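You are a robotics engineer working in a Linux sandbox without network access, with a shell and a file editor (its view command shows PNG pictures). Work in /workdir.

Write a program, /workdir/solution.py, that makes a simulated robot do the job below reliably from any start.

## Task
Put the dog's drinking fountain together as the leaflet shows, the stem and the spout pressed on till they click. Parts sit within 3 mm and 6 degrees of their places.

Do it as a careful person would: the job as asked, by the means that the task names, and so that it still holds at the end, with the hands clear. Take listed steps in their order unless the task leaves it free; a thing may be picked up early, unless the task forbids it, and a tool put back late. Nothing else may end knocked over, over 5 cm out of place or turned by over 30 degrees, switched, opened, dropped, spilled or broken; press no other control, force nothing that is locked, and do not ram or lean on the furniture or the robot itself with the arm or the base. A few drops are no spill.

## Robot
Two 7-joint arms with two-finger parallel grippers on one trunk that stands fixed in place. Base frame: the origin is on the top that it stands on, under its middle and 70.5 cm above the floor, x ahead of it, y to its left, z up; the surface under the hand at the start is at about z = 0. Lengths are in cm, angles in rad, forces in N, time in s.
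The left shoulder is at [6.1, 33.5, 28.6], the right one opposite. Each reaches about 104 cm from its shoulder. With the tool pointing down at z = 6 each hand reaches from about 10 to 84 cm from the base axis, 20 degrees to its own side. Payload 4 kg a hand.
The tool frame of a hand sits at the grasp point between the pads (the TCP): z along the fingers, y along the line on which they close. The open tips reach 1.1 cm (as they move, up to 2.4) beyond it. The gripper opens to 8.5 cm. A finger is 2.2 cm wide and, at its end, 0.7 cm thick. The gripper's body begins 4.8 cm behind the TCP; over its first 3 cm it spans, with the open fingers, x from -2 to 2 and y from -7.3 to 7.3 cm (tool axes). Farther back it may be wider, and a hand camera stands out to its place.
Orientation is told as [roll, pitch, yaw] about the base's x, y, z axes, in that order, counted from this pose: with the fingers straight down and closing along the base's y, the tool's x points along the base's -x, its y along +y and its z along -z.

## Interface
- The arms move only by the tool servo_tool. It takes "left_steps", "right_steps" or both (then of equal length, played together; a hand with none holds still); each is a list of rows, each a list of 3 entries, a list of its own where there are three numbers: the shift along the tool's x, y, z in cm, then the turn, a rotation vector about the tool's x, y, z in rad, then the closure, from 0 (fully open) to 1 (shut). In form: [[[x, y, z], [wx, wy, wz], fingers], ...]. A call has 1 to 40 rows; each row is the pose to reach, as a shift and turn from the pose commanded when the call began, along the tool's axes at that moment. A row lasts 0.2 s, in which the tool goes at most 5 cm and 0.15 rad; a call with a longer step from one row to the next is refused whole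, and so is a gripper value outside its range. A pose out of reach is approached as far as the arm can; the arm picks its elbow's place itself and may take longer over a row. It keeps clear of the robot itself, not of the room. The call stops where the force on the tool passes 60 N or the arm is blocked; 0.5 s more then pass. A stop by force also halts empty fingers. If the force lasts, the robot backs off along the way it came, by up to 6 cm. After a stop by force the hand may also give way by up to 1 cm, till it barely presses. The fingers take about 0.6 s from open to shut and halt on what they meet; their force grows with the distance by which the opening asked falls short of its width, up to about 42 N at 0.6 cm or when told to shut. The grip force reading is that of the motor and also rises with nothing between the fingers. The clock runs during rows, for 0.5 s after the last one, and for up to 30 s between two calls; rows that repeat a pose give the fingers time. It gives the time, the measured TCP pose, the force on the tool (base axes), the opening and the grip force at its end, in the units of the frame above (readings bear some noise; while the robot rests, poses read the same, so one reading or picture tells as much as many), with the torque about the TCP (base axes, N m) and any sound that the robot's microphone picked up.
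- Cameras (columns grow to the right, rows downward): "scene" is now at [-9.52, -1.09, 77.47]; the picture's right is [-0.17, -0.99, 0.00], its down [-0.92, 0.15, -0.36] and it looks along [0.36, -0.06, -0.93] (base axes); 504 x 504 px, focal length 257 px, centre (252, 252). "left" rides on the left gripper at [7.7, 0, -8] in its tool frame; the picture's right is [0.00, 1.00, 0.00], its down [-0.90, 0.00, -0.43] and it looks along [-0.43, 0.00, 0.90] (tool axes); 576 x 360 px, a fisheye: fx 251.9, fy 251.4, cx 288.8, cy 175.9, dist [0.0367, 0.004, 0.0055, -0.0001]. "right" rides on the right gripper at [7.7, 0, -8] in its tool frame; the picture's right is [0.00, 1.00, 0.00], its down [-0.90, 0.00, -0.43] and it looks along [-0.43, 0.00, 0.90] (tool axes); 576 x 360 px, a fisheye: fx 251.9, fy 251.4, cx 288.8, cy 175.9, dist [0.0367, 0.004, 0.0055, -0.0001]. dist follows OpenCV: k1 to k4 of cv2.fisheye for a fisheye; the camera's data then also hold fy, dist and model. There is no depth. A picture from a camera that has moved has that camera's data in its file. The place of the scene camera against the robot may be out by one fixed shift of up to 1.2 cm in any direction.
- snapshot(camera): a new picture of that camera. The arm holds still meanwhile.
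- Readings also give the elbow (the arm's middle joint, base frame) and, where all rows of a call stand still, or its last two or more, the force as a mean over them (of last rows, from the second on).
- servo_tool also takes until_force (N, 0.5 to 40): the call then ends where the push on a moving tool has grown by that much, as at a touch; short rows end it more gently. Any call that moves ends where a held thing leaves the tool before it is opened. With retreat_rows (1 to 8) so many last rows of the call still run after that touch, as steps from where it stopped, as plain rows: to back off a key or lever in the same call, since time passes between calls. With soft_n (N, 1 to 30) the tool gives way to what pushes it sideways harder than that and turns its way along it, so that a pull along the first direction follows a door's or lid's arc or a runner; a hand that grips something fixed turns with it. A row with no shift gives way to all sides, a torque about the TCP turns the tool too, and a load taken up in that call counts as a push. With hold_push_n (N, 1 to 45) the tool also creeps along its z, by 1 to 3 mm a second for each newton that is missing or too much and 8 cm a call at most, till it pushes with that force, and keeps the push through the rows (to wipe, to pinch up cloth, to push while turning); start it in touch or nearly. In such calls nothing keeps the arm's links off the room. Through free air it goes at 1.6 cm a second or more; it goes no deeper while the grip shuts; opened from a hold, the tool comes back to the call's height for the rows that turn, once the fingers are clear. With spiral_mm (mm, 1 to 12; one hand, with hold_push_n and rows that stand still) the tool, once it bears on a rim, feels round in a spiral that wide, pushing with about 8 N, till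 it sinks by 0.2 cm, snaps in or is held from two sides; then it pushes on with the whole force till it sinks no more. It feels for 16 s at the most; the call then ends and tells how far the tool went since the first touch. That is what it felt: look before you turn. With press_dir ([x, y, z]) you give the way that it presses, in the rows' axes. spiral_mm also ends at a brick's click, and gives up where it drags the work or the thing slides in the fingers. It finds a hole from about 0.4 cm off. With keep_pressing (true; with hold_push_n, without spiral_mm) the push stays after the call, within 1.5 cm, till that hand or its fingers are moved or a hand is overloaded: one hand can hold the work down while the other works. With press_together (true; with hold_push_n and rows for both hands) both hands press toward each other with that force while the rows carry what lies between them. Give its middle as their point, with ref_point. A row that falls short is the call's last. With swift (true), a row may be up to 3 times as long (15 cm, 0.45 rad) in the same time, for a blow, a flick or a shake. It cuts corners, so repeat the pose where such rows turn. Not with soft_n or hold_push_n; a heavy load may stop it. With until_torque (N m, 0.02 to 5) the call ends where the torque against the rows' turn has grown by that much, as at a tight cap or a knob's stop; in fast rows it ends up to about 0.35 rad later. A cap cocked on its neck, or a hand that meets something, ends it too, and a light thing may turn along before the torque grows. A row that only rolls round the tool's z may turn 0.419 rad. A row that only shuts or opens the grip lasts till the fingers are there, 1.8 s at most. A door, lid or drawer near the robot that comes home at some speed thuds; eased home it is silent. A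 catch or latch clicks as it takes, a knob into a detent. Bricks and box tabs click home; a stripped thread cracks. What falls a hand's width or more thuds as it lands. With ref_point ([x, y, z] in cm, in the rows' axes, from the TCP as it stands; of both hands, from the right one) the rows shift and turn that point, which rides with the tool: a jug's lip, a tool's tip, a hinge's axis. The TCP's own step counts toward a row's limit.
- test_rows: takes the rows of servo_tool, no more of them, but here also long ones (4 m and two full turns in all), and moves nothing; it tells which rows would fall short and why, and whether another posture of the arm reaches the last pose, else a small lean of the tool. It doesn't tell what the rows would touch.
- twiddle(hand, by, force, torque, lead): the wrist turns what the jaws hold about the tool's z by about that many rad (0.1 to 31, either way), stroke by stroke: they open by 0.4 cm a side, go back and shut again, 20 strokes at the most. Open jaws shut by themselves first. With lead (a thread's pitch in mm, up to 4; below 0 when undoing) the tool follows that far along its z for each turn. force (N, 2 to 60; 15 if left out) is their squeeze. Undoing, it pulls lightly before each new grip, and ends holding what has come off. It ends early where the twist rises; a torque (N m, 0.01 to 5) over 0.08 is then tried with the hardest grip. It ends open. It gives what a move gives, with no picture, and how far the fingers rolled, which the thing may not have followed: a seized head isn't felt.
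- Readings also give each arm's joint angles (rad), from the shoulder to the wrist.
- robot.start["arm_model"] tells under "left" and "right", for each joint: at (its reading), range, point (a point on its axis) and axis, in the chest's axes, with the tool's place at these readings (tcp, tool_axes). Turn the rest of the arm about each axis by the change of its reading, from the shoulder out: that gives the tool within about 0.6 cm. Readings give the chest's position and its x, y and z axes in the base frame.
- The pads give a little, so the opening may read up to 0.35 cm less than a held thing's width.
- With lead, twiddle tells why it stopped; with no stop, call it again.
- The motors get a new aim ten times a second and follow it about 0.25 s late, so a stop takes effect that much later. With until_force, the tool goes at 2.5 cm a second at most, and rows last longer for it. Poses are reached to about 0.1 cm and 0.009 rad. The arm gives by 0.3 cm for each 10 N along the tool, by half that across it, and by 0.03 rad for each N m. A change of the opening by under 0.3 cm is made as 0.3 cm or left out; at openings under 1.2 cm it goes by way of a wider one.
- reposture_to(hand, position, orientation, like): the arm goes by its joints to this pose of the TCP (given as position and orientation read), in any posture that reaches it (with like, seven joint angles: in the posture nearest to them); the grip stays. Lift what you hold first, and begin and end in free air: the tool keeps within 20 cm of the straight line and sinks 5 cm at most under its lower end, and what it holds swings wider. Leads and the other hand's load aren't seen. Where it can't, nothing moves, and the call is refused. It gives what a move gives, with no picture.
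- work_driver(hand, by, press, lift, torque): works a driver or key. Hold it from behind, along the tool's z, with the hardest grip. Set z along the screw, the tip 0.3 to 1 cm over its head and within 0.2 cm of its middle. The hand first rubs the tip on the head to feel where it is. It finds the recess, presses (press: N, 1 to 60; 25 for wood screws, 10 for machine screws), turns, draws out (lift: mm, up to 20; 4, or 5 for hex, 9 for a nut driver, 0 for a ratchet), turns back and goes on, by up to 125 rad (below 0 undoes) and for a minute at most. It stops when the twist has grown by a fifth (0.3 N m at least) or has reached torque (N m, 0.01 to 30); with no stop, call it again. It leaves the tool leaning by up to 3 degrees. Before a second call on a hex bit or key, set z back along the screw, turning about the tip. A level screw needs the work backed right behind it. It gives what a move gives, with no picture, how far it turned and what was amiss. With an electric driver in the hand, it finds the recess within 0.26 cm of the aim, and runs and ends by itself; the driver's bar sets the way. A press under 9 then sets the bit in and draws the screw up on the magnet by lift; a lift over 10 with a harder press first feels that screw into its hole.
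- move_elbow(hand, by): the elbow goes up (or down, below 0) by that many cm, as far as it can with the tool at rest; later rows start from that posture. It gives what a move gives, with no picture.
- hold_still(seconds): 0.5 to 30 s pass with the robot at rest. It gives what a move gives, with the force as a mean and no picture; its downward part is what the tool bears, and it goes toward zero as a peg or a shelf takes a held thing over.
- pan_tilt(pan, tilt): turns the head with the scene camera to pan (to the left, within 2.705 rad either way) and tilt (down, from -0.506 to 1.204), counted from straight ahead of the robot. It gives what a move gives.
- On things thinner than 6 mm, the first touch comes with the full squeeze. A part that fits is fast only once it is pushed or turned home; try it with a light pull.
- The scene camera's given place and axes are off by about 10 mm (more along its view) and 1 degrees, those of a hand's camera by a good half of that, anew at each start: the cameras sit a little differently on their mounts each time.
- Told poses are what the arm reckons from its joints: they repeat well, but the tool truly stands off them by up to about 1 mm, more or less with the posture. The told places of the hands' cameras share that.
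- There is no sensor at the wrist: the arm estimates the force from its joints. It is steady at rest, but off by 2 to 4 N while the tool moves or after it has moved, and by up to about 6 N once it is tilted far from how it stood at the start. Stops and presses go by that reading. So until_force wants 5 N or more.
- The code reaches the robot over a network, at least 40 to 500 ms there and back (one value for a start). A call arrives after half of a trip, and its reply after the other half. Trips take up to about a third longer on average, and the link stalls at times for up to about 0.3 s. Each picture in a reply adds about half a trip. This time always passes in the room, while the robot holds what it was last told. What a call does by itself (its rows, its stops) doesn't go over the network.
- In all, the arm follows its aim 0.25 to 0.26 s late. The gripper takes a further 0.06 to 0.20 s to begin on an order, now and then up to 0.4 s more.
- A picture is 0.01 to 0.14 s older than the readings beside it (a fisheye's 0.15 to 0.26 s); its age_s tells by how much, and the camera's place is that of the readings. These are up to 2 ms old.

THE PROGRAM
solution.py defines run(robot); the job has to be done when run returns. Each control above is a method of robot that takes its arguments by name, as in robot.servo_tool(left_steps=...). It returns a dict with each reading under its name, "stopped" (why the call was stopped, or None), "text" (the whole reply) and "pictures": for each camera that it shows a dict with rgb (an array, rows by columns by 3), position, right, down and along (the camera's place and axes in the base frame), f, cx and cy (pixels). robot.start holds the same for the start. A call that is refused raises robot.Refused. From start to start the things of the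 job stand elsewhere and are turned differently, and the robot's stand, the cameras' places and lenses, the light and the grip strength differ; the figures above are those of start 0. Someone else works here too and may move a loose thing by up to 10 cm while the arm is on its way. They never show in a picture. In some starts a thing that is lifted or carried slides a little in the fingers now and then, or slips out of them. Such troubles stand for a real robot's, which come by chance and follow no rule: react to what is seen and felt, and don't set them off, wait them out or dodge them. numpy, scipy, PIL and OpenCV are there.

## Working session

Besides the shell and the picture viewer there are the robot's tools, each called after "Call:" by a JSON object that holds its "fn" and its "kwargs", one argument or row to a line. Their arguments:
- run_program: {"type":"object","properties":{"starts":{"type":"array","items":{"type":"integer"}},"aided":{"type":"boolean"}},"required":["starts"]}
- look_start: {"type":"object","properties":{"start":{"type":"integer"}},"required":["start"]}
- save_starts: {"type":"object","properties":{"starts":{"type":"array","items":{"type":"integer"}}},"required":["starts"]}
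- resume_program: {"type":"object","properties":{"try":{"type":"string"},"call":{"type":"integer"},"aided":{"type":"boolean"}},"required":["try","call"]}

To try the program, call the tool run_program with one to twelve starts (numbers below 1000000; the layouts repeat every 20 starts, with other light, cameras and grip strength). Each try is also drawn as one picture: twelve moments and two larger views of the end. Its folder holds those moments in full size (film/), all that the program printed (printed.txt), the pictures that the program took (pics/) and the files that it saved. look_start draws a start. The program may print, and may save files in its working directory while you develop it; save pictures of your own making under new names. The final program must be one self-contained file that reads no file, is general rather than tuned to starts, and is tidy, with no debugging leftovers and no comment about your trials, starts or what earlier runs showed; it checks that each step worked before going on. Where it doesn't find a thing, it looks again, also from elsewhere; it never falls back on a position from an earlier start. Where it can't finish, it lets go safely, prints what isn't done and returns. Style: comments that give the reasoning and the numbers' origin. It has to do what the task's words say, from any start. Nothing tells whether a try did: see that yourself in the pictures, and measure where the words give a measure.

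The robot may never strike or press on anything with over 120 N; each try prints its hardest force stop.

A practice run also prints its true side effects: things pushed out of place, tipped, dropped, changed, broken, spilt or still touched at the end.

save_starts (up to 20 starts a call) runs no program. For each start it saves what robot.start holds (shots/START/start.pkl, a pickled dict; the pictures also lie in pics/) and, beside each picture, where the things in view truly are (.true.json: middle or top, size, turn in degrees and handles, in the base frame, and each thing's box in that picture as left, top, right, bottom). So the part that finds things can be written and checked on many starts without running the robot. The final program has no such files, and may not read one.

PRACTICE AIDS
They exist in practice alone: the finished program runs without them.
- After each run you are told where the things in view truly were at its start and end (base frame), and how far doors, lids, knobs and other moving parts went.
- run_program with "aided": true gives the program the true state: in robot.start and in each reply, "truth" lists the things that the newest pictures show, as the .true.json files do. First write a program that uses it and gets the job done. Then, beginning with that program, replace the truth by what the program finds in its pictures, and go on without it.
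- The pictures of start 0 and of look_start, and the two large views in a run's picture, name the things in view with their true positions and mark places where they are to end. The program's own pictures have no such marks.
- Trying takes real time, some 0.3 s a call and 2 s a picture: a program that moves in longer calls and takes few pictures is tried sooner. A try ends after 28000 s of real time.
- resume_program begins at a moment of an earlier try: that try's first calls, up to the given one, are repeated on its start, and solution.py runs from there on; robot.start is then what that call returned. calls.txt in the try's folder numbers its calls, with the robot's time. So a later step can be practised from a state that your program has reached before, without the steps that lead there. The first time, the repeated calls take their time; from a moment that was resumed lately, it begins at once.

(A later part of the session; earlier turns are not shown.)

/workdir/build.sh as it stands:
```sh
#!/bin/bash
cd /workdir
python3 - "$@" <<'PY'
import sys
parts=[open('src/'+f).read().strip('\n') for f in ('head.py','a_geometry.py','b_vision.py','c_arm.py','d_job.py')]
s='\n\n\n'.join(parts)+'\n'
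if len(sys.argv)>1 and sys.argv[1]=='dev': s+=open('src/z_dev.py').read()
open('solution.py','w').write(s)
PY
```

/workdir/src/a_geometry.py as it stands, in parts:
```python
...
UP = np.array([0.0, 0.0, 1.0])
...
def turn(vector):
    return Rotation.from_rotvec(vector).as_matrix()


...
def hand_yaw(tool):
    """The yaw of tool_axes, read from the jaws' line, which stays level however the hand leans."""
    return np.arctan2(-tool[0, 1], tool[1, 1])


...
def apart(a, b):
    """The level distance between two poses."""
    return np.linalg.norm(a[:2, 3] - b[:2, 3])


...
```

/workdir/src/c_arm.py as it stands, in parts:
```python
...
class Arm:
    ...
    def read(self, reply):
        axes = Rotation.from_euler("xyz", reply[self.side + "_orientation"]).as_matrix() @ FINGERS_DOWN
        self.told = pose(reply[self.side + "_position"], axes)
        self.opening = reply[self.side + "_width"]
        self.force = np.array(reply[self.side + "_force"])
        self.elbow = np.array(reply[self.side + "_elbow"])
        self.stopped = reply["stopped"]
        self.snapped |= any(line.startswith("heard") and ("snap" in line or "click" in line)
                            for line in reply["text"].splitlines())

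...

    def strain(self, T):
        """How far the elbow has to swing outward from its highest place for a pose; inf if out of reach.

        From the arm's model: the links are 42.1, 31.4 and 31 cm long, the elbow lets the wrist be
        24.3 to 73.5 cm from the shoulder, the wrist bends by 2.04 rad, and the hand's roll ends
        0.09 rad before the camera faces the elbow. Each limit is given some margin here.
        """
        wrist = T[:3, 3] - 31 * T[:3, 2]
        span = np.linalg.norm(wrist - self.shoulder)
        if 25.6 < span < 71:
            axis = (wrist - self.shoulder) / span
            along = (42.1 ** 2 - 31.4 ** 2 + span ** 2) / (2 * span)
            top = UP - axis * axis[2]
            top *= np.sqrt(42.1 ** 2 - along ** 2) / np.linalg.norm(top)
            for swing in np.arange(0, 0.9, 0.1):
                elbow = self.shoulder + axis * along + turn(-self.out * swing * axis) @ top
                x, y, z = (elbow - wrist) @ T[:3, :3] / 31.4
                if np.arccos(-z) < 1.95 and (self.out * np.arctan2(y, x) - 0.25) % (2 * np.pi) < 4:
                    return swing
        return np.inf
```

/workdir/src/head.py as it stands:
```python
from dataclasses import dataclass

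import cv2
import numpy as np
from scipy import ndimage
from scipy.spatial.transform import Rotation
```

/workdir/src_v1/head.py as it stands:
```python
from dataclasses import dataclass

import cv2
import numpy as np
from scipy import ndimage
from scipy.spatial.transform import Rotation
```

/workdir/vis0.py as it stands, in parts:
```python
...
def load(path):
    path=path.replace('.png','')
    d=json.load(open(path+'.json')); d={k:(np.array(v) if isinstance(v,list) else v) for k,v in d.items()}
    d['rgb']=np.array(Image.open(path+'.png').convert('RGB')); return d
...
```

```bash
cd /workdir && cat src/d_job.py
```

```text
# ---------------------------------------------------------------- the job

TRAY = 0.4        # height of the trays' floors
GOOD_FIT = 0.7    # a part in plain view shows 0.8 to 1 of its edge points, a look-alike up to about 0.6
FAIR_FIT = 0.5    # enough where the part is expected, and partly in shadow or against the dark fingers
ROOM = 1.6        # the jaws open by this much more than a part's width
X, Y = np.eye(3)[:2]


@dataclass(eq=False)
class Part:
    name: str
    shape: Shape
    side: float     # y at which it is first looked for
    height: float
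    width: float    # where it is gripped
    grip: float     # height of the grip above its foot
    entry: float    # height of its foot where it first meets its mate
    seat: float     # height of its foot when it is home
    over: float     # height of the tallest thing that it is carried over
    squeeze: float = 0.0
    clicks: bool = False

    @property
    def swivels(self):
        """All parts but the holder are round, and their turn about the vertical doesn't show."""
        return self.shape is HOLDER


# In the leaflet's order; its first picture is the basin, which stays where it stands.
# The fingertips end 0.8 cm under the grip: above the seat ring and the cups' rims.
PARTS = [
    Part("pump", PUMP, 25, 4.6, 4.0, 2.3, 1.4, 0.8, 8.9),
    Part("foam sleeve", SLEEVE, 25, 2.4, 5.8, 1.4, 5.4, 1.6, 8.9, squeeze=0.35),
    Part("stem", STEM, 25, 8.5, 1.84, 3.5, 5.4, 4.2, 7.0, clicks=True),
    Part("filter holder", HOLDER, 25, 3.0, 3.14, 2.0, 12.7, 5.2, 12.7),
    Part("first filter", FILTER, -37, 2.2, 4.2, 1.8, 6.5, 5.6, 12.7),
    Part("second filter", FILTER, -37, 2.2, 4.2, 1.8, 6.5, 5.6, 12.7),
    Part("dish", DISH, -37, 2.6, 3.2, 1.6, 12.7, 8.2, 12.7),
    Part("spout", SPOUT, 25, 3.1, 4.4, 1.7, 12.7, 11.3, 12.7, clicks=True),
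]


def calibrate(views, basin):
    """Find how the camera sits on the hand, from the pads' strips and several views of the basin.

    The strips tie the camera to the fingers; the basin, seen from places far apart, settles
    its aim and the table's height. Each view may be off by the arm's own millimetre.
    Returns the basin's pose as this arm sees it, or None if the views don't agree.
    """
    first = views[0].mount

    def sightings(x):
        found = []
        for view, own in zip(views, x[9:].reshape(-1, 3)):
            view.mount = first @ pose(x[:3], turn(x[3:6]))
            T = shifted(basin, x[6:9] + own)
            found += [(view, view.strips, view.tool, ()), (view, BASIN, T, ()), (view, SEAT, T, [(BASIN, T)])]
        return found

    x = adjust(sightings, [0.5] * 3 + [0.01] * 3 + [1, 1, 0.1] + [0.06] * 3 * len(views), (10, 8, 6, 4, 3, 2, 1.5))
    agree = all(view.support(shape, T) > GOOD_FIT for view, shape, T, _ in sightings(x) if shape is not SEAT)
    return shifted(basin, x[6:9]) if agree else None


def rough_mount(view):
    """The camera's place on the hand from the pads' strips alone. It is told to within about 1.5 cm."""
    right, down, along = view.camera[:3, :3].T
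    tool, _ = max((view.best_of(view.strips, grid(shifted(view.tool, depth * along), right, down, 1.8, 0.09))
                   for depth in np.arange(-1.8, 1.9, 0.3)), key=second)
    first = np.linalg.inv(tool) @ view.camera

    def sightings(x):
        view.mount = first @ pose(x[:3], turn(x[3:6]))
        return [(view, view.strips, view.tool, ())]

    sightings(adjust(sightings, [0.5] * 3 + [0.007] * 3))
    return view.mount


def clearance(tool, opening, things):
    """The least distance from the hand and its camera to the outsides of things."""
    y, tip = opening / 2, tip_reach(opening)
    boxes = [((-1.1, -y - 1.5, -3), (1.1, y + 1.5, tip)), ((-2, -y - 3.6, -8), (2, y + 3.6, -2.5)),
             ((-4, -5, -20), (4, 5, -7.8)), ((4, -3, -12), (10.5, 3, -6))]
    ring = np.array([heading(a) for a in np.linspace(0, 2 * np.pi, 24, endpoint=False)])
    points = [apply(np.linalg.inv(tool) @ T, ring * outer + [x, 0, z])
              for shape, T in things for x, _, outer, z0, z1 in shape.tubes for z in np.linspace(z0, z1, 5)]
    points = np.vstack(points)
    return min(np.linalg.norm(points - np.clip(points, low, high), axis=1).min() for low, high in boxes)


class Job:
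    def __init__(self, robot):
        self.robot = robot
        self.left, self.right = Arm(robot, "left"), Arm(robot, "right")
        self.basin = None   # its pose, with x along the ledges
        self.seen = {}      # loose part -> where it was last seen
        self.placed = {}    # part -> its pose in the basin's frame

    def note(self, *what):
        pass

    def arm_for(self, y):
        """The arm on that side of the basin; the other one makes room."""
        arm, other = (self.left, self.right) if y > self.basin[1, 3] else (self.right, self.left)
        other.park()
        return arm

    def built(self):
        """The basin and what is in it, as (shape, pose)."""
        return [(BASIN, self.basin)] + [(part.shape, self.basin @ T) for part, T in self.placed.items()]

    # ---- the basin

    def prepare(self, arm):
        """Find the basin with this arm's camera and calibrate the camera on it."""
        for x, y in ((27, 2), (27, 2), (33, 16), (27, -12)):
            views = [arm.look_down((x, arm.out * y), 26, tool_axes(0, 0.2))]
            arm.mount = rough_mount(views[0])
            basin, support = search(views[0], BASIN, [np.eye(4)], [1, 1, 0.3, 0, 0, 0])[0]
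            if support < GOOD_FIT:
                continue
            for height, yaw, opening in ((24, 1.4 * arm.out, 2.5), (14, 0, OPEN)):
                arm.set_opening(opening, now=False)
                views.append(arm.look_down(basin[:2, 3], height, tool_axes(yaw, 0.15)))
            basin = calibrate(views, standing(basin[:2, 3], 0))
            self.note("calib", None, arm, views, basin)
            if basin is not None:
                arm.mount = views[0].mount
                arm.height_shift -= basin[2, 3]
                self.basin = standing(basin[:2, 3], 0, -np.pi / 2)
                return self.survey(arm)
        raise Trouble("the basin isn't found")

    def survey(self, arm, in_hand=None):
        """Find the basin and the turn of its ledges afresh, until two looks agree that it stands still."""
        yaws = yaw_of(self.basin) + np.radians(np.arange(-90, 90, 1.5))
        for _ in range(6):
            view = arm.look_down(self.basin[:2, 3], 21, tool_axes(0, 0.15))
            others = [(in_hand[0], view.tool @ in_hand[1])] if in_hand else []
            T, support = search(view, BASIN, [np.eye(4)], [1, 1, 0.05, 0, 0, 0], others, within=14)[0]
            still = apart(T, self.basin) < 0.3
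            if support > GOOD_FIT:
                self.basin = standing(T[:2, 3], 0, yaw_of(self.basin))
                if still:
                    others += self.built()[:1]
                    T, _ = max((view.best_of(LEDGES, standing(T[:2, 3], 0, yaw)[None], others) for yaw in yaws), key=second)
                    self.basin, support = fit(view, LEDGES, T, [0, 0, 0, 0, 0, 0.05], others=others)
                    self.note("basin", None, view, self.basin, support)
                    return
            arm.wait(1.5)
        raise Trouble("the basin isn't found")

    def follow_basin(self, view, other):
        """Update the basin's place from its rim. Tells whether it still stands about where it stood."""
        T, support = fit(view, BASIN, self.basin, [0.3, 0.3, 0.1, 0, 0, 0], 0.8, [other, *self.built()[1:]])
        self.note("basin", None, view, T, support)
        # The two arms' reckonings of it differ by up to 0.4 cm.
        if support < GOOD_FIT or apart(T, self.basin) > 0.6:
            return False
        self.basin = standing(T[:2, 3], 0, yaw_of(T))
        return True

    # ---- finding and taking a part

    def spot(self, view, part, mirages=()):
        """Where the part stands in this view, or None."""
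        spread, others = [1, 1, 0, 0, 0, 0.2 * part.swivels], self.built()
        taken = [*mirages, *(T for other, T in self.seen.items() if other is not part and other.shape is part.shape)]

        def plausible(T, support):
            # A filter has much the pump's outline, but only the filter has rings.
            return (support > GOOD_FIT and all(apart(T, other) > 2 for other in taken)
                    and not (part.shape is PUMP and fit(view, FILTER, T, spread, 1.5)[1] > GOOD_FIT))

        if part in self.seen and plausible(*(found := fit(view, part.shape, self.seen[part], spread, 1, others))):
            return found[0]
        yaws = np.radians(np.arange(-180, 0, 7.5)) if part.swivels else [0]
        for found in search(view, part.shape, [standing((0, 0), TRAY, yaw) for yaw in yaws], spread, others):
            if plausible(*found):
                self.note("spot", part, view, *found)
                return found[0]
        return None

    def find(self, part, mirages):
        """Look for the part from over its tray, then from elsewhere; its neighbours are noted too."""
        for x, y in ((26, part.side), (30, part.side / 2), (28, self.basin[1, 3]), (30, part.side * 1.4), (26, -part.side)):
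            arm = self.arm_for(y)
            arm.set_opening(OPEN, now=False)
            view = arm.look_down((x, y), 24, tool_axes(0.3 * arm.out, 0.22))
            T = self.spot(view, part, mirages)
            if T is not None:
                self.seen[part] = T
                for other in PARTS[PARTS.index(part) + 1:]:
                    if other.side == part.side and (P := self.spot(view, other)) is not None:
                        self.seen[other] = P
                return T
        raise Trouble(f"the {part.name} isn't found")

    def plan_grip(self, arm, part, T, blocked):
        """The tool's pose for the grip: as upright as the arm's reach allows, and clear of other things."""
        things = [(other.shape, P) for other, P in self.seen.items() if other is not part] + self.built()
        if part.swivels:
            # Across the hub, between the cups; the fingers fit there up to 20 degrees off square.
            along = wrap(yaw_of(T), np.pi)
            yaws = [(along + half + off, 1.2 * abs(off)) for half in (-np.pi, 0, np.pi) for off in (0, -0.3, 0.3)]
        else:
            yaws = [(yaw, 0.0) for yaw in np.arange(-1.5, 1.6, 0.25)]
        options = []
        for yaw, cost in yaws:
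            cost += 0.1 * abs(yaw) + sum(np.cos(yaw - bad) ** 4 for bad in blocked)
            for lean in np.arange(0, 0.75, 0.03):
                axes = tool_axes(yaw, lean)
                # A leaning pad's corner dips by 1.1 cm * sin(lean); the grip goes up by part of that.
                point = T[:3, 3] + UP * (part.grip + 0.7 * np.sin(lean))
                tool = pose(point - axes[:, 2] * (tip_reach(part.width) - 0.8), axes)
                strain = max(arm.strain(tool), arm.strain(raised(tool, 15)))
                if abs(yaw) < 2.1 and strain < np.inf:
                    room = min(clearance(raised(tool, up), part.width + ROOM, things) for up in (0, 3))
                    options.append((tool, cost + lean + 0.3 * strain + 0.5 * max(0, 1.5 - room)))
                    break
        if not options:
            raise Trouble(f"the {part.name} is out of reach")
        return min(options, key=second)[0]

    def take(self, part):
        """Grip the part. Returns the arm and the part's pose in the tool frame."""
        spread = [0.5, 0.5, 0, 0, 0, 0.1 * part.swivels]
        mirages, blocked = [], []
        for _ in range(6):
            T = self.find(part, mirages)
            arm = self.arm_for(T[1, 3])
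            tool = self.plan_grip(arm, part, T, blocked)
            offset = tool[:3, 3] - T[:3, 3]
            drop = max(4.5, part.height - part.grip + 2.5)
            # From straight above, then from just over the grip: someone may move it meanwhile.
            arm.set_opening(part.width + ROOM, now=False)
            above = arm.look_down(T[:2, 3], 14, tool[:3, :3])
            T, support = fit(above, part.shape, T, spread, 1.5, self.built())
            self.note("above", part, above, T, support)
            if support > FAIR_FIT:
                arm.travel(pose(T[:3, 3] + offset + UP * drop, tool[:3, :3]), 14, within=0.15)
                view = arm.look()
                now, support = fit(view, part.shape, T, spread, 1.0, self.built())
                self.note("over", part, view, now, support)
            if support <= FAIR_FIT or apart(now, T) > 0.5:
                print(f"the {part.name} isn't where it was seen; looking again")
                arm.wait(2.0)
                continue
            if arm.feel_down(arm.tool[2, 3] - T[2, 3] - offset[2], 8, step=0.5):
                print(f"something is in the way of the fingers at the {part.name}")
                blocked.append(hand_yaw(tool))
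                arm.rise(drop)
                continue
            view = arm.look()
            both = nudged(T, adjust(lambda x: [(v, part.shape, nudged(T, x), self.built()) for v in (above, view)], [0.5, 0.5, 0.5, 0, 0, spread[5]], (6, 4, 3, 2, 1.5)))
            self.note("both", part, view, both, 0)
            now, support = fit(view, part.shape, T, spread, 0.6, self.built())
            self.note("pregrip", part, view, now, support)
            if support > FAIR_FIT and apart(now, T) < 0.4:
                arm.set_opening(part.width - part.squeeze if part.squeeze else 0)
                if abs(arm.opening - part.width) < 0.45:
                    held = np.linalg.inv(arm.tool) @ now
                    held[1, 3] = 0   # the jaws centre what they hold
                    self.check_grip(arm, part, held, arm.look())
                    return arm, held
                arm.set_opening(part.width + ROOM)
            print(f"the fingers aren't round the {part.name}; looking again")
            arm.rise(drop)
        raise Trouble(f"the {part.name} can't be gripped")

    def check_grip(self, arm, part, held, view):
        """The part's pose in the tool frame as the picture shows it now; it may have slid or swung."""
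        if arm.opening < part.width - 0.6:
            raise Trouble(f"the {part.name} has left the fingers")
        flattened = np.diag([1, arm.opening / part.width if part.squeeze else 1, 1, 1])

        def at(x):
            return nudged(shifted(view.tool @ held, view.tool[:3, :3] @ x[:3]), [0, 0, 0, 0, 0, x[3]])

        def sightings(x):
            shown = view.tool @ flattened @ np.linalg.inv(view.tool) @ at(x)
            return [(view, part.shape, shown, ()), (view, view.strips, shifted(view.tool, view.tool[:3, 1] * x[1]), ())]

        x = adjust(sightings, [0.02, 0.1, 0.02, 0.02 * part.swivels], (6, 4, 3, 2, 1.5))
        self.note("grip", part, view, at(x), view.support(*sightings(x)[0][1:]))
        return np.linalg.inv(view.tool) @ at(x)

    # ---- putting a part in

    def home(self, part):
        """The part's place, by what is in the basin already."""
        by_shape = {p.shape: self.basin @ T for p, T in self.placed.items()}
        if part.shape is FILTER:
            end = -1 if part is PARTS[4] else 1
            return standing(apply(by_shape[HOLDER], end * CUP_X * X), part.seat)
        return standing(by_shape.get(STEM, by_shape.get(PUMP, self.basin))[:2, 3], part.seat, yaw_of(self.basin))

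    def aim(self, arm, part, held):
        """The tool's pose with the part upright at its place."""
        target, now = self.home(part), yaw_of(arm.tool @ held)
        if part.swivels:
            yaw = now + wrap(yaw_of(target) - now, np.pi)
        else:
            wanted = 0.0
            if part.shape is FILTER:
                # The fingers pass on either side of the hub, and the hand leans away from the stem.
                outward = np.arctan2(*(target[:2, 3] - self.basin[:2, 3])[::-1])
                wanted = outward - 0.5 * np.sign(outward)
            yaw = now + wanted - hand_yaw(arm.tool)
        return standing(target[:2, 3], part.seat, yaw) @ np.linalg.inv(held)

    def measure_mates(self, view, in_hand):
        """Refine the places of what the next part goes onto, from a picture that has them in plain view."""
        for mate, T in self.placed.items():
            if mate.shape in (STEM, HOLDER):
                others = [in_hand] + [thing for thing in self.built() if thing[0] is not mate.shape]
                now, support = fit(view, mate.shape, self.basin @ T, [0.15, 0.15, 0, 0, 0, 0.02 * mate.swivels], 0, others)
                self.note("mate", mate, view, now, support)
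                if support > FAIR_FIT:
                    self.placed[mate] = np.linalg.inv(self.basin) @ now

    def put(self, arm, part, held):
        """Carry the held part over, line it up and lower it until it is home."""
        for _ in range(3):
            arm.go(raised(arm.tool, max(0, part.over + 2 - (arm.tool @ held)[2, 3])), step=2.5, within=1.0)
            seated = self.aim(arm, part, held)
            # From here the camera looks straight down on the mate, past the part in the hand.
            aside = seated[:3, 1] * 5 * part.swivels - seated[:3, 0] * [1, 1, 0] * (9.5 if part.shape is DISH else 5)
            arm.go(shifted(seated, aside + UP * (part.over + 2 - part.seat)))
            view = arm.look()
            held = self.check_grip(arm, part, held, view)
            if not self.follow_basin(view, (part.shape, view.tool @ held)):
                print("the basin has moved; looking for it")
                self.survey(arm, (part.shape, held))
                continue
            self.measure_mates(view, (part.shape, view.tool @ held))
            arm.travel(raised(self.aim(arm, part, held), part.entry + 0.8 - part.seat), arm.tool[2, 3], within=0.15)
            held = self.check_grip(arm, part, held, arm.look())
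            arm.go(raised(self.aim(arm, part, held), part.entry + 0.5 - part.seat), within=0.08)
            arm.snapped = False
            # Flattened by the jaws, the foam would bind on the pump: it is only started on it, 0.8 cm deep.
            goal = 3.2 if part.squeeze else part.seat
            arm.feel_down(part.entry + 0.5 - goal + 0.6 * (not part.squeeze), 6)
            short = (arm.tool @ held)[2, 3] - goal
            self.note("down", part, arm, held, short)
            if short > 0.35 and not part.squeeze:
                arm.press(10, spiral_mm=4)
                short = (arm.tool @ held)[2, 3] - goal
                self.note("down", part, arm, held, short)
            if abs(short) < 0.35:
                return held
            print(f"the {part.name} stops {short:.1f} cm above its place; lining it up again")
            arm.rise(part.entry + 1 - goal - short)
        raise Trouble(f"the {part.name} doesn't go in")

    def click(self, arm):
        """Press harder and harder, up to the 45 N that a push fit may need, until the snap is heard."""
        for force in (15, 25, 35, 45):
            if not arm.snapped:
                arm.press(force)
                print("   pressed", force)
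        arm.press(3, seconds=1.0)
        return arm.snapped

    def inspect(self, arm, part):
        """Where the part really sits, from a slanting view and one from straight above."""
        guess, others = self.home(part), self.built()
        arm.set_opening(OPEN, now=False)
        height = SAFE_TIPS + 1 if part.seat + part.height > 7 else 12
        views = [arm.look_down(guess[:2, 3] - [back, 0], height, tool_axes(0, 0.15)) for back in (6, 0)]
        self.follow_basin(views[-1], (part.shape, guess))
        swivel = 0.03 * part.swivels
        now = nudged(guess, adjust(lambda x: [(view, part.shape, nudged(guess, x), others) for view in views],
                                   [0.2, 0.2, 0.3, 0.05, 0.05, swivel], (6, 4, 3, 2, 1.5)))
        self.note("check", part, views[-1], now, min(view.support(part.shape, now, others) for view in views))
        level, support = fit(views[-1], part.shape, guess, [0.1, 0.1, 0, 0, 0, swivel], others=others)
        self.note("level", part, views[-1], level, support)
        if support < FAIR_FIT or now[2, 3] - part.seat > 0.3 or tilt_of(now) > 0.1:
            raise Trouble(f"the {part.name} doesn't sit right")
        self.placed[part] = np.linalg.inv(self.basin) @ level

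    def install(self, part):
        for _ in range(3):
            try:
                arm, held = self.take(part)
                self.put(arm, part, held)
                if part.clicks and not self.click(arm):
                    print(f"the {part.name} didn't click")
                arm.set_opening(part.width + ROOM)
                arm.rise(3)
                del self.seen[part]
                return self.inspect(arm, part)
            except Trouble as trouble:
                print(trouble)
                for arm in (self.left, self.right):
                    if arm.closure > 0.01:
                        arm.look()
                        if arm.opening < part.width - 0.6 or part.squeeze:
                            arm.rise(3)
                            arm.look()
                        else:
                            raise
        raise Trouble(f"the {part.name} isn't in its place")


def run(robot):
    job = Job(robot)
    job.left.unwind()
    job.right.unwind()
    job.prepare(job.right)
    job.right.park()
    job.prepare(job.left)
    for part in PARTS:
        job.install(part)
    job.left.park()
    job.right.park()
```

```bash
cd /workdir && ls runs | tail -8 && python3 - <<'E'
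import pickle,numpy as np
np.set_printoptions(precision=2,suppress=True,linewidth=200)
import glob
d=sorted(glob.glob('runs/013*'))[0]
log=pickle.load(open(d+'/log.pkl','rb'))
for j in log[0][2]['arm_model']['left']['joints'] if 'joints' in log[0][2]['arm_model']['left'] else [log[0][2]['arm_model']['left']]: print(j)
for i,(n,kw,r) in enumerate(log):
    if n in('servo_tool','reposture_to') and 92<i<125 and 'left_steps' in kw:
        print(i,np.array(r['left_position']),np.array(r['left_orientation']),np.array(r['left_joint angles']),np.array(r['left_elbow']))
E
cat held.py
```

```text
008_start1
009_start1
010_start1
011_start1
012_start1
012_start2
012_start3
013_start3
{'at': [0.29234, 0.16476, -0.40439, 1.53921, 0.06545, 1.45089, 2.44049], 'range': [[-3.05433, 3.05433], [-2.19911, 2.19911], [-3.05433, 3.05433], [0.03491, 2.53073], [-3.05433, 3.05433], [-2.04204, 2.04204], [-3.05433, 3.05433]], 'point': [[6.0, 33.0, -12.83], [6.15, 33.51, 0.0], [9.64, 33.13, 20.76], [12.54, 31.65, 41.55], [27.97, 17.83, 39.1], [36.0, 11.05, 37.83], [36.0, 11.04, 21.09]], 'axis': [[0.0, 0.0, -1.0], [0.2883, 0.9576, 0.0], [0.1571, -0.0473, 0.9865], [0.6366, 0.7685, -0.0645], [0.7596, -0.6393, -0.1196], [0.644, 0.7651, 0.0005], [0.0003, 0.0004, -1.0]], 'slides': [False, False, False, False, False, False, False], 'tcp': [36.0, 11.04, 6.88], 'tool_axes': [[-1.0, -0.0014, -0.0003], [-0.0014, 1.0, 0.0004], [0.0003, 0.0004, -1.0]]}
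94 [31.06 -7.21 17.46] [0.   0.15 0.  ] [ 0.4   0.79 -0.98  1.5   0.52  1.24  1.71] [33.6  22.22 58.5 ]
96 [31.44 26.72 23.91] [-0.01  0.22  0.29] [-0.9   0.41 -1.35  1.97  0.25  1.25  2.29] [15.1 46.3 67.5]
98 [30.15 39.84 14.09] [0.   0.21 1.57] [-1.27  0.37 -0.96  2.27  0.15  0.73  1.79] [ 9.49 47.2  67.99]
100 [30.07 34.2   8.65] [0.   0.21 1.57] [-0.91  0.47 -0.78  2.41  0.28  0.44  1.5 ] [16.7  48.11 66.4 ]
102 [30.17 34.29  4.1 ] [0.   0.21 1.57] [-0.73  0.59 -0.56  2.46  0.41  0.24  1.42] [22.7  48.79 63.8 ]
104 [30.17 34.29  4.12] [0.   0.21 1.57] [-0.73  0.58 -0.56  2.46  0.41  0.24  1.42] [22.7  48.79 63.92]
106 [30.11 34.31 18.47] [0.   0.21 1.57] [-1.33  0.2  -1.15  2.25 -0.03  0.85  1.78] [ 7.01 40.8  69.89]
107 [19.72 -2.19 18.34] [0.   0.21 1.57] [-1.12 -0.47 -1.84  2.08 -0.79  0.93  1.27] [-3.89 15.92 65.82]
109 [24.58 -6.77 17.31] [0.   0.21 1.58] [-1.34 -0.6  -1.96  1.91 -0.87  1.01  1.33] [-0.99  9.58 62.91]
111 [24.53 -6.9  16.93] [0.   0.21 1.57] [-1.34 -0.61 -1.97  1.91 -0.88  1.01  1.34] [-0.9   9.41 62.71]
112 [24.59 -6.85  8.93] [0.   0.21 1.57] [-1.45 -0.74 -2.11  2.01 -1.1   0.87  1.55] [ 1.09  4.7  59.39]
113 [24.59 -6.85  8.93] [0.   0.21 1.57] [-1.45 -0.74 -2.11  2.01 -1.1   0.87  1.55] [ 1.09  4.71 59.29]
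114 [24.55 -6.9  11.98] [0.   0.21 1.57] [-1.41 -0.69 -2.05  1.98 -1.02  0.92  1.47] [ 0.11  6.39 60.68]
115 [25.   -7.22 17.56] [0.   0.15 0.01] [-1.66 -0.62 -2.35  1.62 -0.56  1.23  2.6 ] [ 6.49  8.21 62.61]
117 [31.   -7.27 17.6 ] [-0.    0.15 -0.  ] [-1.79 -0.68 -2.35  1.51 -0.58  1.29  2.69] [10.2   6.4  61.02]
119 [31.89 34.7  25.03] [0.01 0.19 0.3 ] [-3.07 -0.11 -2.87  1.96 -0.04  1.27  3.06] [10.48 30.92 70.41]
120 [31.9  34.88 25.13] [0.01 0.19 0.3 ] [-3.07 -0.11 -2.86  1.96 -0.04  1.27  3.06] [10.48 30.92 70.41]
121 [31.93 35.03 25.13] [0.01 0.19 0.31] [-3.07 -0.11 -2.86  1.96 -0.04  1.27  3.06] [10.48 30.92 70.41]
"""truth of held parts in the tool frame, per picture"""
import pickle,sys,glob,numpy as np
from scipy.spatial.transform import Rotation as R
N=['fountain pump','foam sleeve','riser stem','filter holder','carbon filter','drinking dish','fountain spout']
for d in sorted(sum((glob.glob('runs/'+a+'*') for a in sys.argv[1:]),[])):
    L=pickle.load(open(d+'/log.pkl','rb')); last=L[0][2]; first={}; out=[]
    for i,(n,kw,r) in enumerate(L):
        if 'left_width' in r: last=r
        if r.get('stopped') and 'left the tool' in r['stopped']: out.append('#%d LEFT w=%s'%(i,(r['left_width'],r['right_width'])))
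        if 'thud' in r.get('text',''): out.append('#%d thud'%i)
        if n!='snapshot': continue
        s=kw['camera']
        if last[s+'_grip_force']<0.8 or last[s+'_width']>6: first.pop(s,None); continue
        A=R.from_euler('xyz',last[s+'_orientation']).as_matrix()@np.diag([-1,1,-1]); p=np.array(last[s+'_position'])
        c=[(np.linalg.norm(t['centre']-p),t) for t in r.get('truth',[]) if t['name'] in N]
        if not c: continue
        if s in first: c=[x for x in c if x[1]['name']==first[s][0]] or c
        dist,t=min(c,key=lambda x:x[0])
        if dist>4 and s not in first: continue
        q=A.T@(t['centre']-p)
        if s not in first: first[s]=(t['name'],q); continue
        dq=q-first[s][1]
        if np.linalg.norm(dq)>0.25 or t['tilt']>1: out.append('#%d %s d=%s tilt %s w%.2f'%(i,t['name'][-6:],dq.round(2),t['tilt'],last[s+'_width']))
    print(d[5:],*out,sep='\n    ')
```

```bash
cd /workdir && cat > sw.py <<'E'
import pickle,numpy as np,glob,sys
from scipy.spatial.transform import Rotation as R
for d in sorted(sum((glob.glob('runs/'+a+'*') for a in sys.argv[1:]),[])):
    log=pickle.load(open(d+'/log.pkl','rb'))
    for s,o in(('left',1),('right',-1)):
        out=[];prev=None
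        for i,(n,kw,r) in enumerate(log):
            if (n=='servo_tool' and s+'_steps' in kw) or kw.get('hand')==s:
                A=R.from_euler('xyz',r[s+'_orientation']).as_matrix()@np.diag([-1,1,-1]);p=np.array(r[s+'_position'])
                w=p-31*A[:,2];sh=np.array([6.1,33.5*o,28.6]);ax=(w-sh)/np.linalg.norm(w-sh)
                top=np.array([0,0,1])-ax*ax[2];top/=np.linalg.norm(top);e=np.array(r[s+'_elbow'])-sh
                sw=-o*np.arctan2(np.cross(top,e)@ax,top@e)
                if prev is None or np.linalg.norm(p-prev)>12 or n!='servo_tool':
                    out.append('%d%s:%.2f/%.2f'%(i,'' if n=='servo_tool' else n[0],sw,r[s+'_joint angles'][1]));prev=p
        print(d[5:],s,*out)
E
python3 sw.py 012_start1 012_start2 013
```

```text
012_start1 left 1:0.17/0.46 2r:0.17/0.14 12:0.60/0.58 16:0.68/0.86 18:0.44/0.38 20:0.62/0.62 28:0.62/0.80 41:0.38/0.34 43:0.44/0.54 51:0.66/0.86 64:0.33/0.30 66:0.35/0.37 74:0.56/0.74 90:0.35/0.32 92:0.25/0.44 100:0.38/0.47 111:0.91/0.94 113:0.90/0.67 187:0.78/0.83 195:0.83/0.84 213:0.89/0.66
012_start1 right 3:-0.60/0.45 4r:0.18/0.15 5:0.59/0.57 9:0.60/0.68 11:0.34/0.28 116:0.37/0.47 124:0.74/0.71 137:0.35/0.32 139:0.45/0.56 147:0.30/0.32 160:0.40/0.35 162:0.31/0.46 170:0.57/0.59 184:0.43/0.34
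012_start2 left 1:0.27/0.30 2r:0.18/0.15 13:0.60/0.58 17:0.64/0.74 19:0.48/0.40 21:0.53/0.60 29:0.71/0.83 43:0.41/0.36 45:0.47/0.59 53:0.66/0.81 66:0.32/0.30 68:0.33/0.33 76:0.51/0.65 95:0.32/0.30 97:0.24/0.39 105:0.36/0.36 116:0.91/0.87 118:1.01/0.74 191:0.80/0.81 199:0.80/0.75 216:0.98/0.72
012_start2 right 3:0.73/0.55 4r:0.18/0.15 5:0.60/0.58 9:0.60/0.69 11:0.41/0.34 121:0.52/0.58 129:0.82/0.87 142:0.35/0.32 144:0.37/0.48 152:0.22/0.23 165:0.73/0.58 167:0.66/0.67 175:0.71/0.72 188:0.58/0.45
013_start3 left 1:0.09/0.16 2r:0.81/0.55 14:0.80/0.71 18:0.81/0.89 22:0.77/0.60 24:0.83/0.76 33:0.92/1.02 45:0.64/0.51 47:0.82/0.74 56:0.84/0.96 69:0.58/0.47 71:0.63/0.59 80:0.73/0.86 96:0.49/0.41 98:0.34/0.37 107:-0.57/-0.47 117:-0.53/-0.68 119:-0.10/-0.11 194:-0.21/-0.36 198:-0.08/-0.52 202:-0.12/-0.13 203:-0.32/-0.55 218:-0.10/-0.11
013_start3 right 3:0.78/-0.52 4r:0.79/0.54 5:0.80/0.70 7:-0.11/-0.06 9:0.72/0.73 13:0.77/0.59 124:0.75/0.69 133:0.99/0.97 145:0.77/0.61 147:0.69/0.65 151:0.55/0.70 155:0.58/0.47 158:0.36/0.44 168:0.92/0.71 172:0.78/0.76 179:0.82/0.78 191:0.86/0.65
```

```bash
cd /workdir && python3 - <<'E'
s=open('src/c_arm.py').read()
s=s.replace('''        self.elbow = np.array(reply[self.side + "_elbow"])
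''','''        self.elbow = np.array(reply[self.side + "_elbow"])
        self.joints = np.array(reply[self.side + "_joint angles"])
''')
s=s.replace('''        for _ in range(3):
            poses = []
''','''        if apart(goals[-1], self.tool) > 10 or abs(hand_yaw(goals[-1]) - hand_yaw(self.tool)) > 0.7:
            self.keep_elbow_out()
        for _ in range(3):
            poses = []
''')
i=s.index('    def strain(self, T):')
s=s[:i]+'''    def elbow_at(self, T, swing):
        """The elbow's place for a pose, swung outward from its highest place; None if out of reach.

        From the arm's model: the links are 42.1, 31.4 and 31 cm long, and the elbow's range lets
        the wrist be 24.3 to 73.5 cm from the shoulder.
        """
        axis = T[:3, 3] - 31 * T[:3, 2] - self.shoulder
        span = np.linalg.norm(axis)
        if not 24 < span < 73:
            return None
        axis /= span
        along = (42.1 ** 2 - 31.4 ** 2 + span ** 2) / (2 * span)
        top = UP - axis * axis[2]
        top *= np.sqrt(42.1 ** 2 - along ** 2) / np.linalg.norm(top)
        return self.shoulder + axis * along + turn(-self.out * swing * axis) @ top

    def swing(self):
        """How far the elbow is swung outward now."""
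        places = [(swing, self.elbow_at(self.tool, swing)) for swing in np.arange(-1.5, 1.5, 0.05)]
        return min(((swing, np.linalg.norm(place - self.elbow)) for swing, place in places if place is not None),
                   key=second, default=(0, 0))[0]

    def keep_elbow_out(self):
        """Left to itself the elbow wanders over the top, and the shoulder then winds into its stop."""
        if 0 < self.swing() < 0.55:
            drop = self.elbow_at(self.tool, 0.8)[2] - self.elbow[2]
            self.read(self.robot.move_elbow(hand=self.side, by=float(drop)))

    def strain(self, T):
        """How far the elbow has to swing outward for a pose; inf if it is out of reach.

        The wrist bends by 2.04 rad, and the hand's roll ends 0.09 rad before the camera faces
        the elbow. Each limit is given some margin here.
        """
        wrist = T[:3, 3] - 31 * T[:3, 2]
        if 25.6 < np.linalg.norm(wrist - self.shoulder) < 71:
            for swing in np.arange(0, 0.9, 0.1):
                x, y, z = (self.elbow_at(T, swing) - wrist) @ T[:3, :3] / 31.4
                if np.arccos(-z) < 1.95 and (self.out * np.arctan2(y, x) - 0.25) % (2 * np.pi) < 4:
                    return swing
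        return np.inf
'''
open('src/c_arm.py','w').write(s)
E
./build.sh dev && python3 -c "import solution"
```

```text
(no output)
```

Call:
{"fn": "run_program", "kwargs": {
  "starts": [3,4,5,6,7,8],
  "aided": true
}}

```text
start 3: the program ran to its end; ended at 222 s after 164 calls; force stops 0; side effects: none; picture: runs/014_start3/film.png
truly, at the start (base frame, cm): fountain basin middle [24.5, -7.4, 3.5], turned -90.0 degrees; fountain pump middle [20.4, 27.9, 2.7], turned -90.0 degrees; foam sleeve middle [20.4, 37.4, 1.6], turned -90.0 degrees; filter holder middle [30.2, 33.9, 1.9], turned -90.0 degrees; drinking dish middle [25.2, -39.6, 1.7], turned -92.0 degrees; carbon filter middle [21.1, -25.0, 1.5], turned -92.0 degrees; carbon filter middle [30.1, -25.2, 1.5], turned -92.0 degrees; riser stem middle [20.3, 19.9, 4.7], turned -90.0 degrees; fountain spout middle [30.3, 19.4, 2.0], turned -90.0 degrees; fountain leaflet middle [48.4, 24.2, 13.3], turned -89.0 degrees; filter tray middle [25.3, -34.6, 0.6], turned -92.0 degrees; pump tray middle [25.4, 29.9, 1.2], turned -90.0 degrees; coffee dripper middle [45.7, -62.8, 15.9], turned 170.0 degrees
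truly, at the end (base frame, cm): fountain basin middle [24.5, -7.4, 3.5], turned -90.0 degrees; fountain pump middle [24.5, -7.4, 3.1], turned -119.0 degrees; foam sleeve middle [35.4, 18.1, 2.3], turned -92.0 degrees; filter holder middle [30.2, 33.9, 1.9], turned -90.0 degrees; drinking dish middle [25.2, -39.6, 1.7], turned -92.0 degrees; carbon filter middle [21.1, -25.0, 1.5], turned -92.0 degrees; carbon filter middle [30.1, -25.2, 1.5], turned -92.0 degrees; riser stem middle [20.3, 19.9, 4.7], turned -90.0 degrees; fountain spout middle [30.3, 19.4, 2.0], turned -90.0 degrees; fountain leaflet middle [48.4, 24.2, 13.3], turned -89.0 degrees; pump tray middle [25.4, 29.9, 1.2], turned -90.0 degrees; filter tray middle [25.3, -34.6, 0.6], turned -92.0 degrees; coffee pad middle [35.0, -57.5, 1.8], turned 0.0 degrees; coffee dripper middle [45.7, -62.8, 15.9], turned 170.0 degrees; coffee pad middle [35.0, -57.5, 0.6], turned 0.0 degrees; coffee carafe middle [45.4, -62.7, 5.8], turned 170.0 degrees
the foam sleeve isn't where it was seen; looking again
the foam sleeve can't be gripped
the foam sleeve isn't where it was seen; looking again
the foam sleeve isn't where it was seen; looking again
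the foam sleeve isn't where it was seen; looking again
the foam sleeve isn't where it was seen; looking again
the foam sleeve isn't where it was seen; looking again
the foam sleeve isn't where it was seen; looking again
the foam sleeve can't be gripped
Traceback (most recent call last):
<run_path>.Trouble: the foam sleeve isn't in its place
lowest elbow 30.21 cpu 21 t 221.9

start 4: the program ran to its end; ended at 375 s after 219 calls; force stops 0; side effects: none; picture: runs/014_start4/film.png
truly, at the start (base frame, cm): fountain basin middle [24.1, -2.6, 3.5], turned -95.0 degrees; fountain pump middle [19.0, 26.0, 2.7], turned -86.0 degrees; foam sleeve middle [18.4, 35.5, 1.6], turned -86.0 degrees; filter holder middle [28.4, 32.7, 1.9], turned -86.0 degrees; drinking dish middle [24.4, -39.9, 1.7], turned -94.0 degrees; carbon filter middle [20.9, -25.2, 1.5], turned -94.0 degrees; carbon filter middle [29.9, -25.8, 1.5], turned -94.0 degrees; riser stem middle [19.5, 18.1, 4.7], turned -86.0 degrees; fountain spout middle [29.5, 18.2, 2.0], turned -86.0 degrees; fountain leaflet middle [49.0, 23.0, 13.3], turned -90.0 degrees; coffee dripper middle [45.7, -62.8, 15.9], turned 170.0 degrees; pump tray middle [23.9, 28.4, 1.2], turned -86.0 degrees; filter tray middle [24.8, -35.0, 0.6], turned -94.0 degrees
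truly, at the end (base frame, cm): fountain basin middle [24.1, -2.6, 3.5], turned -95.0 degrees; foam sleeve middle [24.1, -2.6, 2.8], turned -100.0 degrees; filter holder middle [24.0, -2.5, 6.7], turned -95.0 degrees; drinking dish middle [24.1, -2.6, 9.5], turned -65.0 degrees; carbon filter middle [23.7, -6.8, 6.7], turned -161.0 degrees; riser stem middle [24.1, -2.6, 8.5], turned -72.0 degrees; fountain spout middle [24.1, -2.6, 12.9], turned -86.0 degrees; filter tray middle [24.8, -35.0, 0.6], turned -94.0 degrees; fountain leaflet middle [49.0, 23.0, 13.3], turned -90.0 degrees; pump tray middle [23.9, 28.4, 1.2], turned -86.0 degrees; coffee pad middle [35.0, -57.5, 1.8], turned 0.0 degrees; coffee dripper middle [45.7, -62.8, 15.9], turned 170.0 degrees; coffee pad middle [35.0, -57.5, 0.6], turned 0.0 degrees; coffee carafe middle [45.4, -62.7, 5.8], turned 170.0 degrees; coffee mill middle [24.0, -67.0, 8.3], turned -90.0 degrees; coffee mill crank middle [24.0, -73.7, 19.8], turned to 0.0 degrees (shut 0.0, open 360.0)
truly, parts that move: coffee mill drawer slides from 0 (shut) to 75 (open) mm: 0 at the start, 0 to 0 on the way, 0 at the end; coffee mill crank turns from 0 (shut) to 360 (open) degrees: 0 at the start, 0 to 0 on the way, 0 at the end
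lowest elbow 26.69 cpu 19 t 375.3

start 5: the program ran to its end; ended at 53 s after 28 calls; force stops 0; side effects: none; picture: runs/014_start5/film.png
truly, at the start (base frame, cm): fountain basin middle [30.8, -5.1, 3.5], turned -91.0 degrees; fountain pump middle [26.0, 23.0, 2.7], turned -91.0 degrees; foam sleeve middle [26.1, 32.5, 1.6], turned -91.0 degrees; filter holder middle [35.9, 28.8, 1.9], turned -91.0 degrees; drinking dish middle [29.4, -46.1, 1.7], turned -84.0 degrees; carbon filter middle [23.5, -32.1, 1.5], turned -84.0 degrees; carbon filter middle [32.5, -31.3, 1.5], turned -84.0 degrees; riser stem middle [25.8, 15.0, 4.7], turned -91.0 degrees; fountain spout middle [35.8, 14.3, 2.0], turned -91.0 degrees; fountain leaflet middle [54.0, 18.0, 13.3], turned -90.0 degrees; filter tray middle [28.9, -41.1, 0.6], turned -84.0 degrees; coffee dripper middle [50.7, -67.8, 15.9], turned 170.0 degrees; pump tray middle [31.0, 24.9, 1.2], turned -91.0 degrees
truly, at the end (base frame, cm): fountain basin middle [34.6, -0.1, 3.5], turned -90.0 degrees; fountain pump middle [26.0, 23.0, 2.7], turned -91.0 degrees; foam sleeve middle [26.1, 32.5, 1.6], turned -91.0 degrees; filter holder middle [35.9, 28.8, 1.9], turned -91.0 degrees; drinking dish middle [29.4, -46.1, 1.7], turned -84.0 degrees; carbon filter middle [23.5, -32.1, 1.5], turned -84.0 degrees; carbon filter middle [32.5, -31.3, 1.5], turned -84.0 degrees; riser stem middle [25.8, 15.0, 4.7], turned -91.0 degrees; fountain spout middle [35.8, 14.3, 2.0], turned -91.0 degrees; filter tray middle [28.9, -41.1, 0.6], turned -84.0 degrees; coffee pad middle [40.0, -62.5, 1.8], turned 0.0 degrees; coffee pad middle [40.0, -62.5, 0.6], turned 0.0 degrees; coffee dripper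 middle [50.7, -67.8, 15.9], turned 170.0 degrees; fountain leaflet middle [54.0, 18.0, 13.3], turned -90.0 degrees; coffee mill middle [29.0, -72.0, 8.3], turned -90.0 degrees; coffee carafe middle [50.4, -67.7, 5.8], turned 170.0 degrees
Traceback (most recent call last):
<run_path>.Trouble: the basin isn't found
lowest elbow 46.92 cpu 6 t 52.3

start 6: the program ran to its end; ended at 319 s after 219 calls; force stops 0; side effects: none; picture: runs/014_start6/film.png
truly, at the start (base frame, cm): fountain basin middle [27.8, -15.8, 3.5], turned -98.0 degrees; fountain pump middle [23.1, 15.7, 2.7], turned -88.0 degrees; foam sleeve middle [22.6, 25.2, 1.6], turned -88.0 degrees; filter holder middle [32.6, 22.1, 1.9], turned -88.0 degrees; drinking dish middle [29.7, -51.1, 1.7], turned -87.0 degrees; carbon filter middle [24.4, -36.9, 1.5], turned -87.0 degrees; carbon filter middle [33.4, -36.4, 1.5], turned -87.0 degrees; riser stem middle [23.4, 7.7, 4.7], turned -88.0 degrees; fountain spout middle [33.4, 7.7, 2.0], turned -88.0 degrees; coffee dripper middle [50.7, -72.8, 15.9], turned 170.0 degrees; coffee carafe middle [50.4, -72.7, 5.8], turned 170.0 degrees; coffee pad middle [40.0, -67.5, 1.8], turned 0.0 degrees; coffee pad middle [40.0, -67.5, 0.6], turned 0.0 degrees; coffee mill crank middle [29.0, -83.7, 19.8], turned to 0.0 degrees (shut 0.0, open 360.0); fountain leaflet middle [52.5, 13.8, 13.3], turned -89.0 degrees; coffee mill middle [29.0, -77.0, 8.3], turned -90.0 degrees
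truly, at the end (base frame, cm): fountain basin middle [27.8, -15.8, 3.5], turned -98.0 degrees; filter holder middle [27.8, -15.8, 6.7], turned -99.0 degrees; drinking dish middle [27.9, -15.9, 9.5], turned -30.0 degrees; fountain spout middle [27.8, -15.9, 12.9], turned -87.0 degrees; filter tray middle [29.4, -46.1, 0.6], turned -87.0 degrees; pump tray middle [28.0, 17.9, 1.2], turned -88.0 degrees; fountain leaflet middle [52.5, 13.8, 13.3], turned -89.0 degrees; coffee pad middle [40.0, -67.5, 1.8], turned 0.0 degrees; coffee pad middle [40.0, -67.5, 0.6], turned 0.0 degrees; coffee dripper middle [50.7, -72.8, 15.9], turned 170.0 degrees
truly, parts that move: coffee mill crank turns from 0 (shut) to 360 (open) degrees: 0 at the start, 0 to 0 on the way, 0 at the end; coffee mill drawer slides from 0 (shut) to 75 (open) mm: 0 at the start, 0 to 0 on the way, 0 at the end
lowest elbow 36.88 cpu 21 t 319.0

start 7: the program ran to its end; ended at 306 s after 219 calls; force stops 0; side effects: none; picture: runs/014_start7/film.png
truly, at the start (base frame, cm): fountain basin middle [29.9, -12.9, 3.5], turned -86.0 degrees; fountain pump middle [25.5, 21.4, 2.7], turned -92.0 degrees; foam sleeve middle [25.8, 30.9, 1.6], turned -92.0 degrees; filter holder middle [35.5, 27.1, 1.9], turned -92.0 degrees; drinking dish middle [27.7, -46.9, 1.7], turned -93.0 degrees; carbon filter middle [24.0, -32.1, 1.5], turned -93.0 degrees; carbon filter middle [33.0, -32.6, 1.5], turned -93.0 degrees; riser stem middle [25.2, 13.4, 4.7], turned -92.0 degrees; fountain spout middle [35.2, 12.6, 2.0], turned -92.0 degrees; fountain leaflet middle [54.0, 18.0, 13.3], turned -90.0 degrees; filter tray middle [28.0, -41.9, 0.6], turned -93.0 degrees; pump tray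 middle [30.6, 23.3, 1.2], turned -92.0 degrees
truly, at the end (base frame, cm): fountain basin middle [29.9, -12.9, 3.5], turned -86.0 degrees; filter holder middle [30.0, -12.9, 6.7], turned -86.0 degrees; drinking dish middle [30.1, -13.0, 9.5], turned -35.0 degrees; carbon filter middle [30.2, -17.2, 6.7], turned -135.0 degrees; fountain spout middle [30.0, -12.9, 12.9], turned -92.0 degrees; filter tray middle [28.0, -41.9, 0.6], turned -93.0 degrees; pump tray middle [30.6, 23.3, 1.2], turned -92.0 degrees; fountain leaflet middle [54.0, 18.0, 13.3], turned -90.0 degrees; coffee pad middle [40.0, -62.5, 1.8], turned 0.0 degrees; coffee pad middle [40.0, -62.5, 0.6], turned 0.0 degrees; coffee dripper middle [50.7, -67.8, 15.9], turned 170.0 degrees; coffee mill middle [29.0, -72.0, 8.3], turned -90.0 degrees; coffee carafe middle [50.4, -67.7, 5.8], turned 170.0 degrees; coffee mill drawer middle [26.8, -72.0, 3.2], slid to 0.0 (shut 0.0, open 7.5); coffee mill crank middle [29.0, -78.7, 19.8], turned to 0.0 degrees (shut 0.0, open 360.0)
truly, parts that move: coffee mill drawer slides from 0 (shut) to 75 (open) mm: 0 at the start, 0 to 0 on the way, 0 at the end; coffee mill crank turns from 0 (shut) to 360 (open) degrees: 0 at the start, 0 to 0 on the way, 0 at the end
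lowest elbow 40.6 cpu 20 t 306.3

start 8: the program ran to its end; ended at 319 s after 220 calls; force stops 0; side effects: none; picture: runs/014_start8/film.png
truly, at the start (base frame, cm): fountain basin middle [30.6, -10.5, 3.5], turned -96.0 degrees; fountain pump middle [24.7, 23.5, 2.7], turned -88.0 degrees; foam sleeve middle [24.3, 33.0, 1.6], turned -88.0 degrees; filter holder middle [34.2, 29.8, 1.9], turned -88.0 degrees; drinking dish middle [28.2, -48.8, 1.7], turned -89.0 degrees; carbon filter middle [23.4, -34.4, 1.5], turned -89.0 degrees; carbon filter middle [32.4, -34.2, 1.5], turned -89.0 degrees; riser stem middle [24.9, 15.5, 4.7], turned -88.0 degrees; fountain spout middle [34.9, 15.3, 2.0], turned -88.0 degrees; fountain leaflet middle [53.6, 19.1, 13.3], turned -88.0 degrees; filter tray middle [28.1, -43.8, 0.6], turned -89.0 degrees
truly, at the end (base frame, cm): fountain basin middle [30.6, -10.5, 3.5], turned -96.0 degrees; filter holder middle [30.6, -10.5, 6.7], turned -96.0 degrees; drinking dish middle [30.6, -10.6, 9.5], turned -32.0 degrees; carbon filter middle [30.2, -14.8, 6.7], turned -126.0 degrees; fountain spout middle [30.6, -10.5, 12.9], turned -88.0 degrees; filter tray middle [28.1, -43.8, 0.6], turned -89.0 degrees; pump tray middle [29.6, 25.7, 1.2], turned -88.0 degrees; fountain leaflet middle [53.6, 19.1, 13.3], turned -88.0 degrees; coffee pad middle [40.0, -62.5, 1.8], turned 0.0 degrees; coffee pad middle [40.0, -62.5, 0.6], turned 0.0 degrees; coffee dripper middle [50.7, -67.8, 15.9], turned 170.0 degrees; coffee mill middle [29.0, -72.0, 8.3], turned -90.0 degrees; coffee carafe middle [50.4, -67.7, 5.8], turned 170.0 degrees; coffee mill drawer middle [26.8, -72.0, 3.2], slid to 0.0 (shut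 0.0, open 7.5); coffee mill crank middle [29.0, -78.7, 19.8], turned to 0.0 degrees (shut 0.0, open 360.0)
truly, parts that move: coffee mill drawer slides from 0 (shut) to 75 (open) mm: 0 at the start, 0 to 0 on the way, 0 at the end; coffee mill crank turns from 0 (shut) to 360 (open) degrees: 0 at the start, 0 to 0 on the way, 0 at the end
lowest elbow 39.31 cpu 19 t 318.5
```

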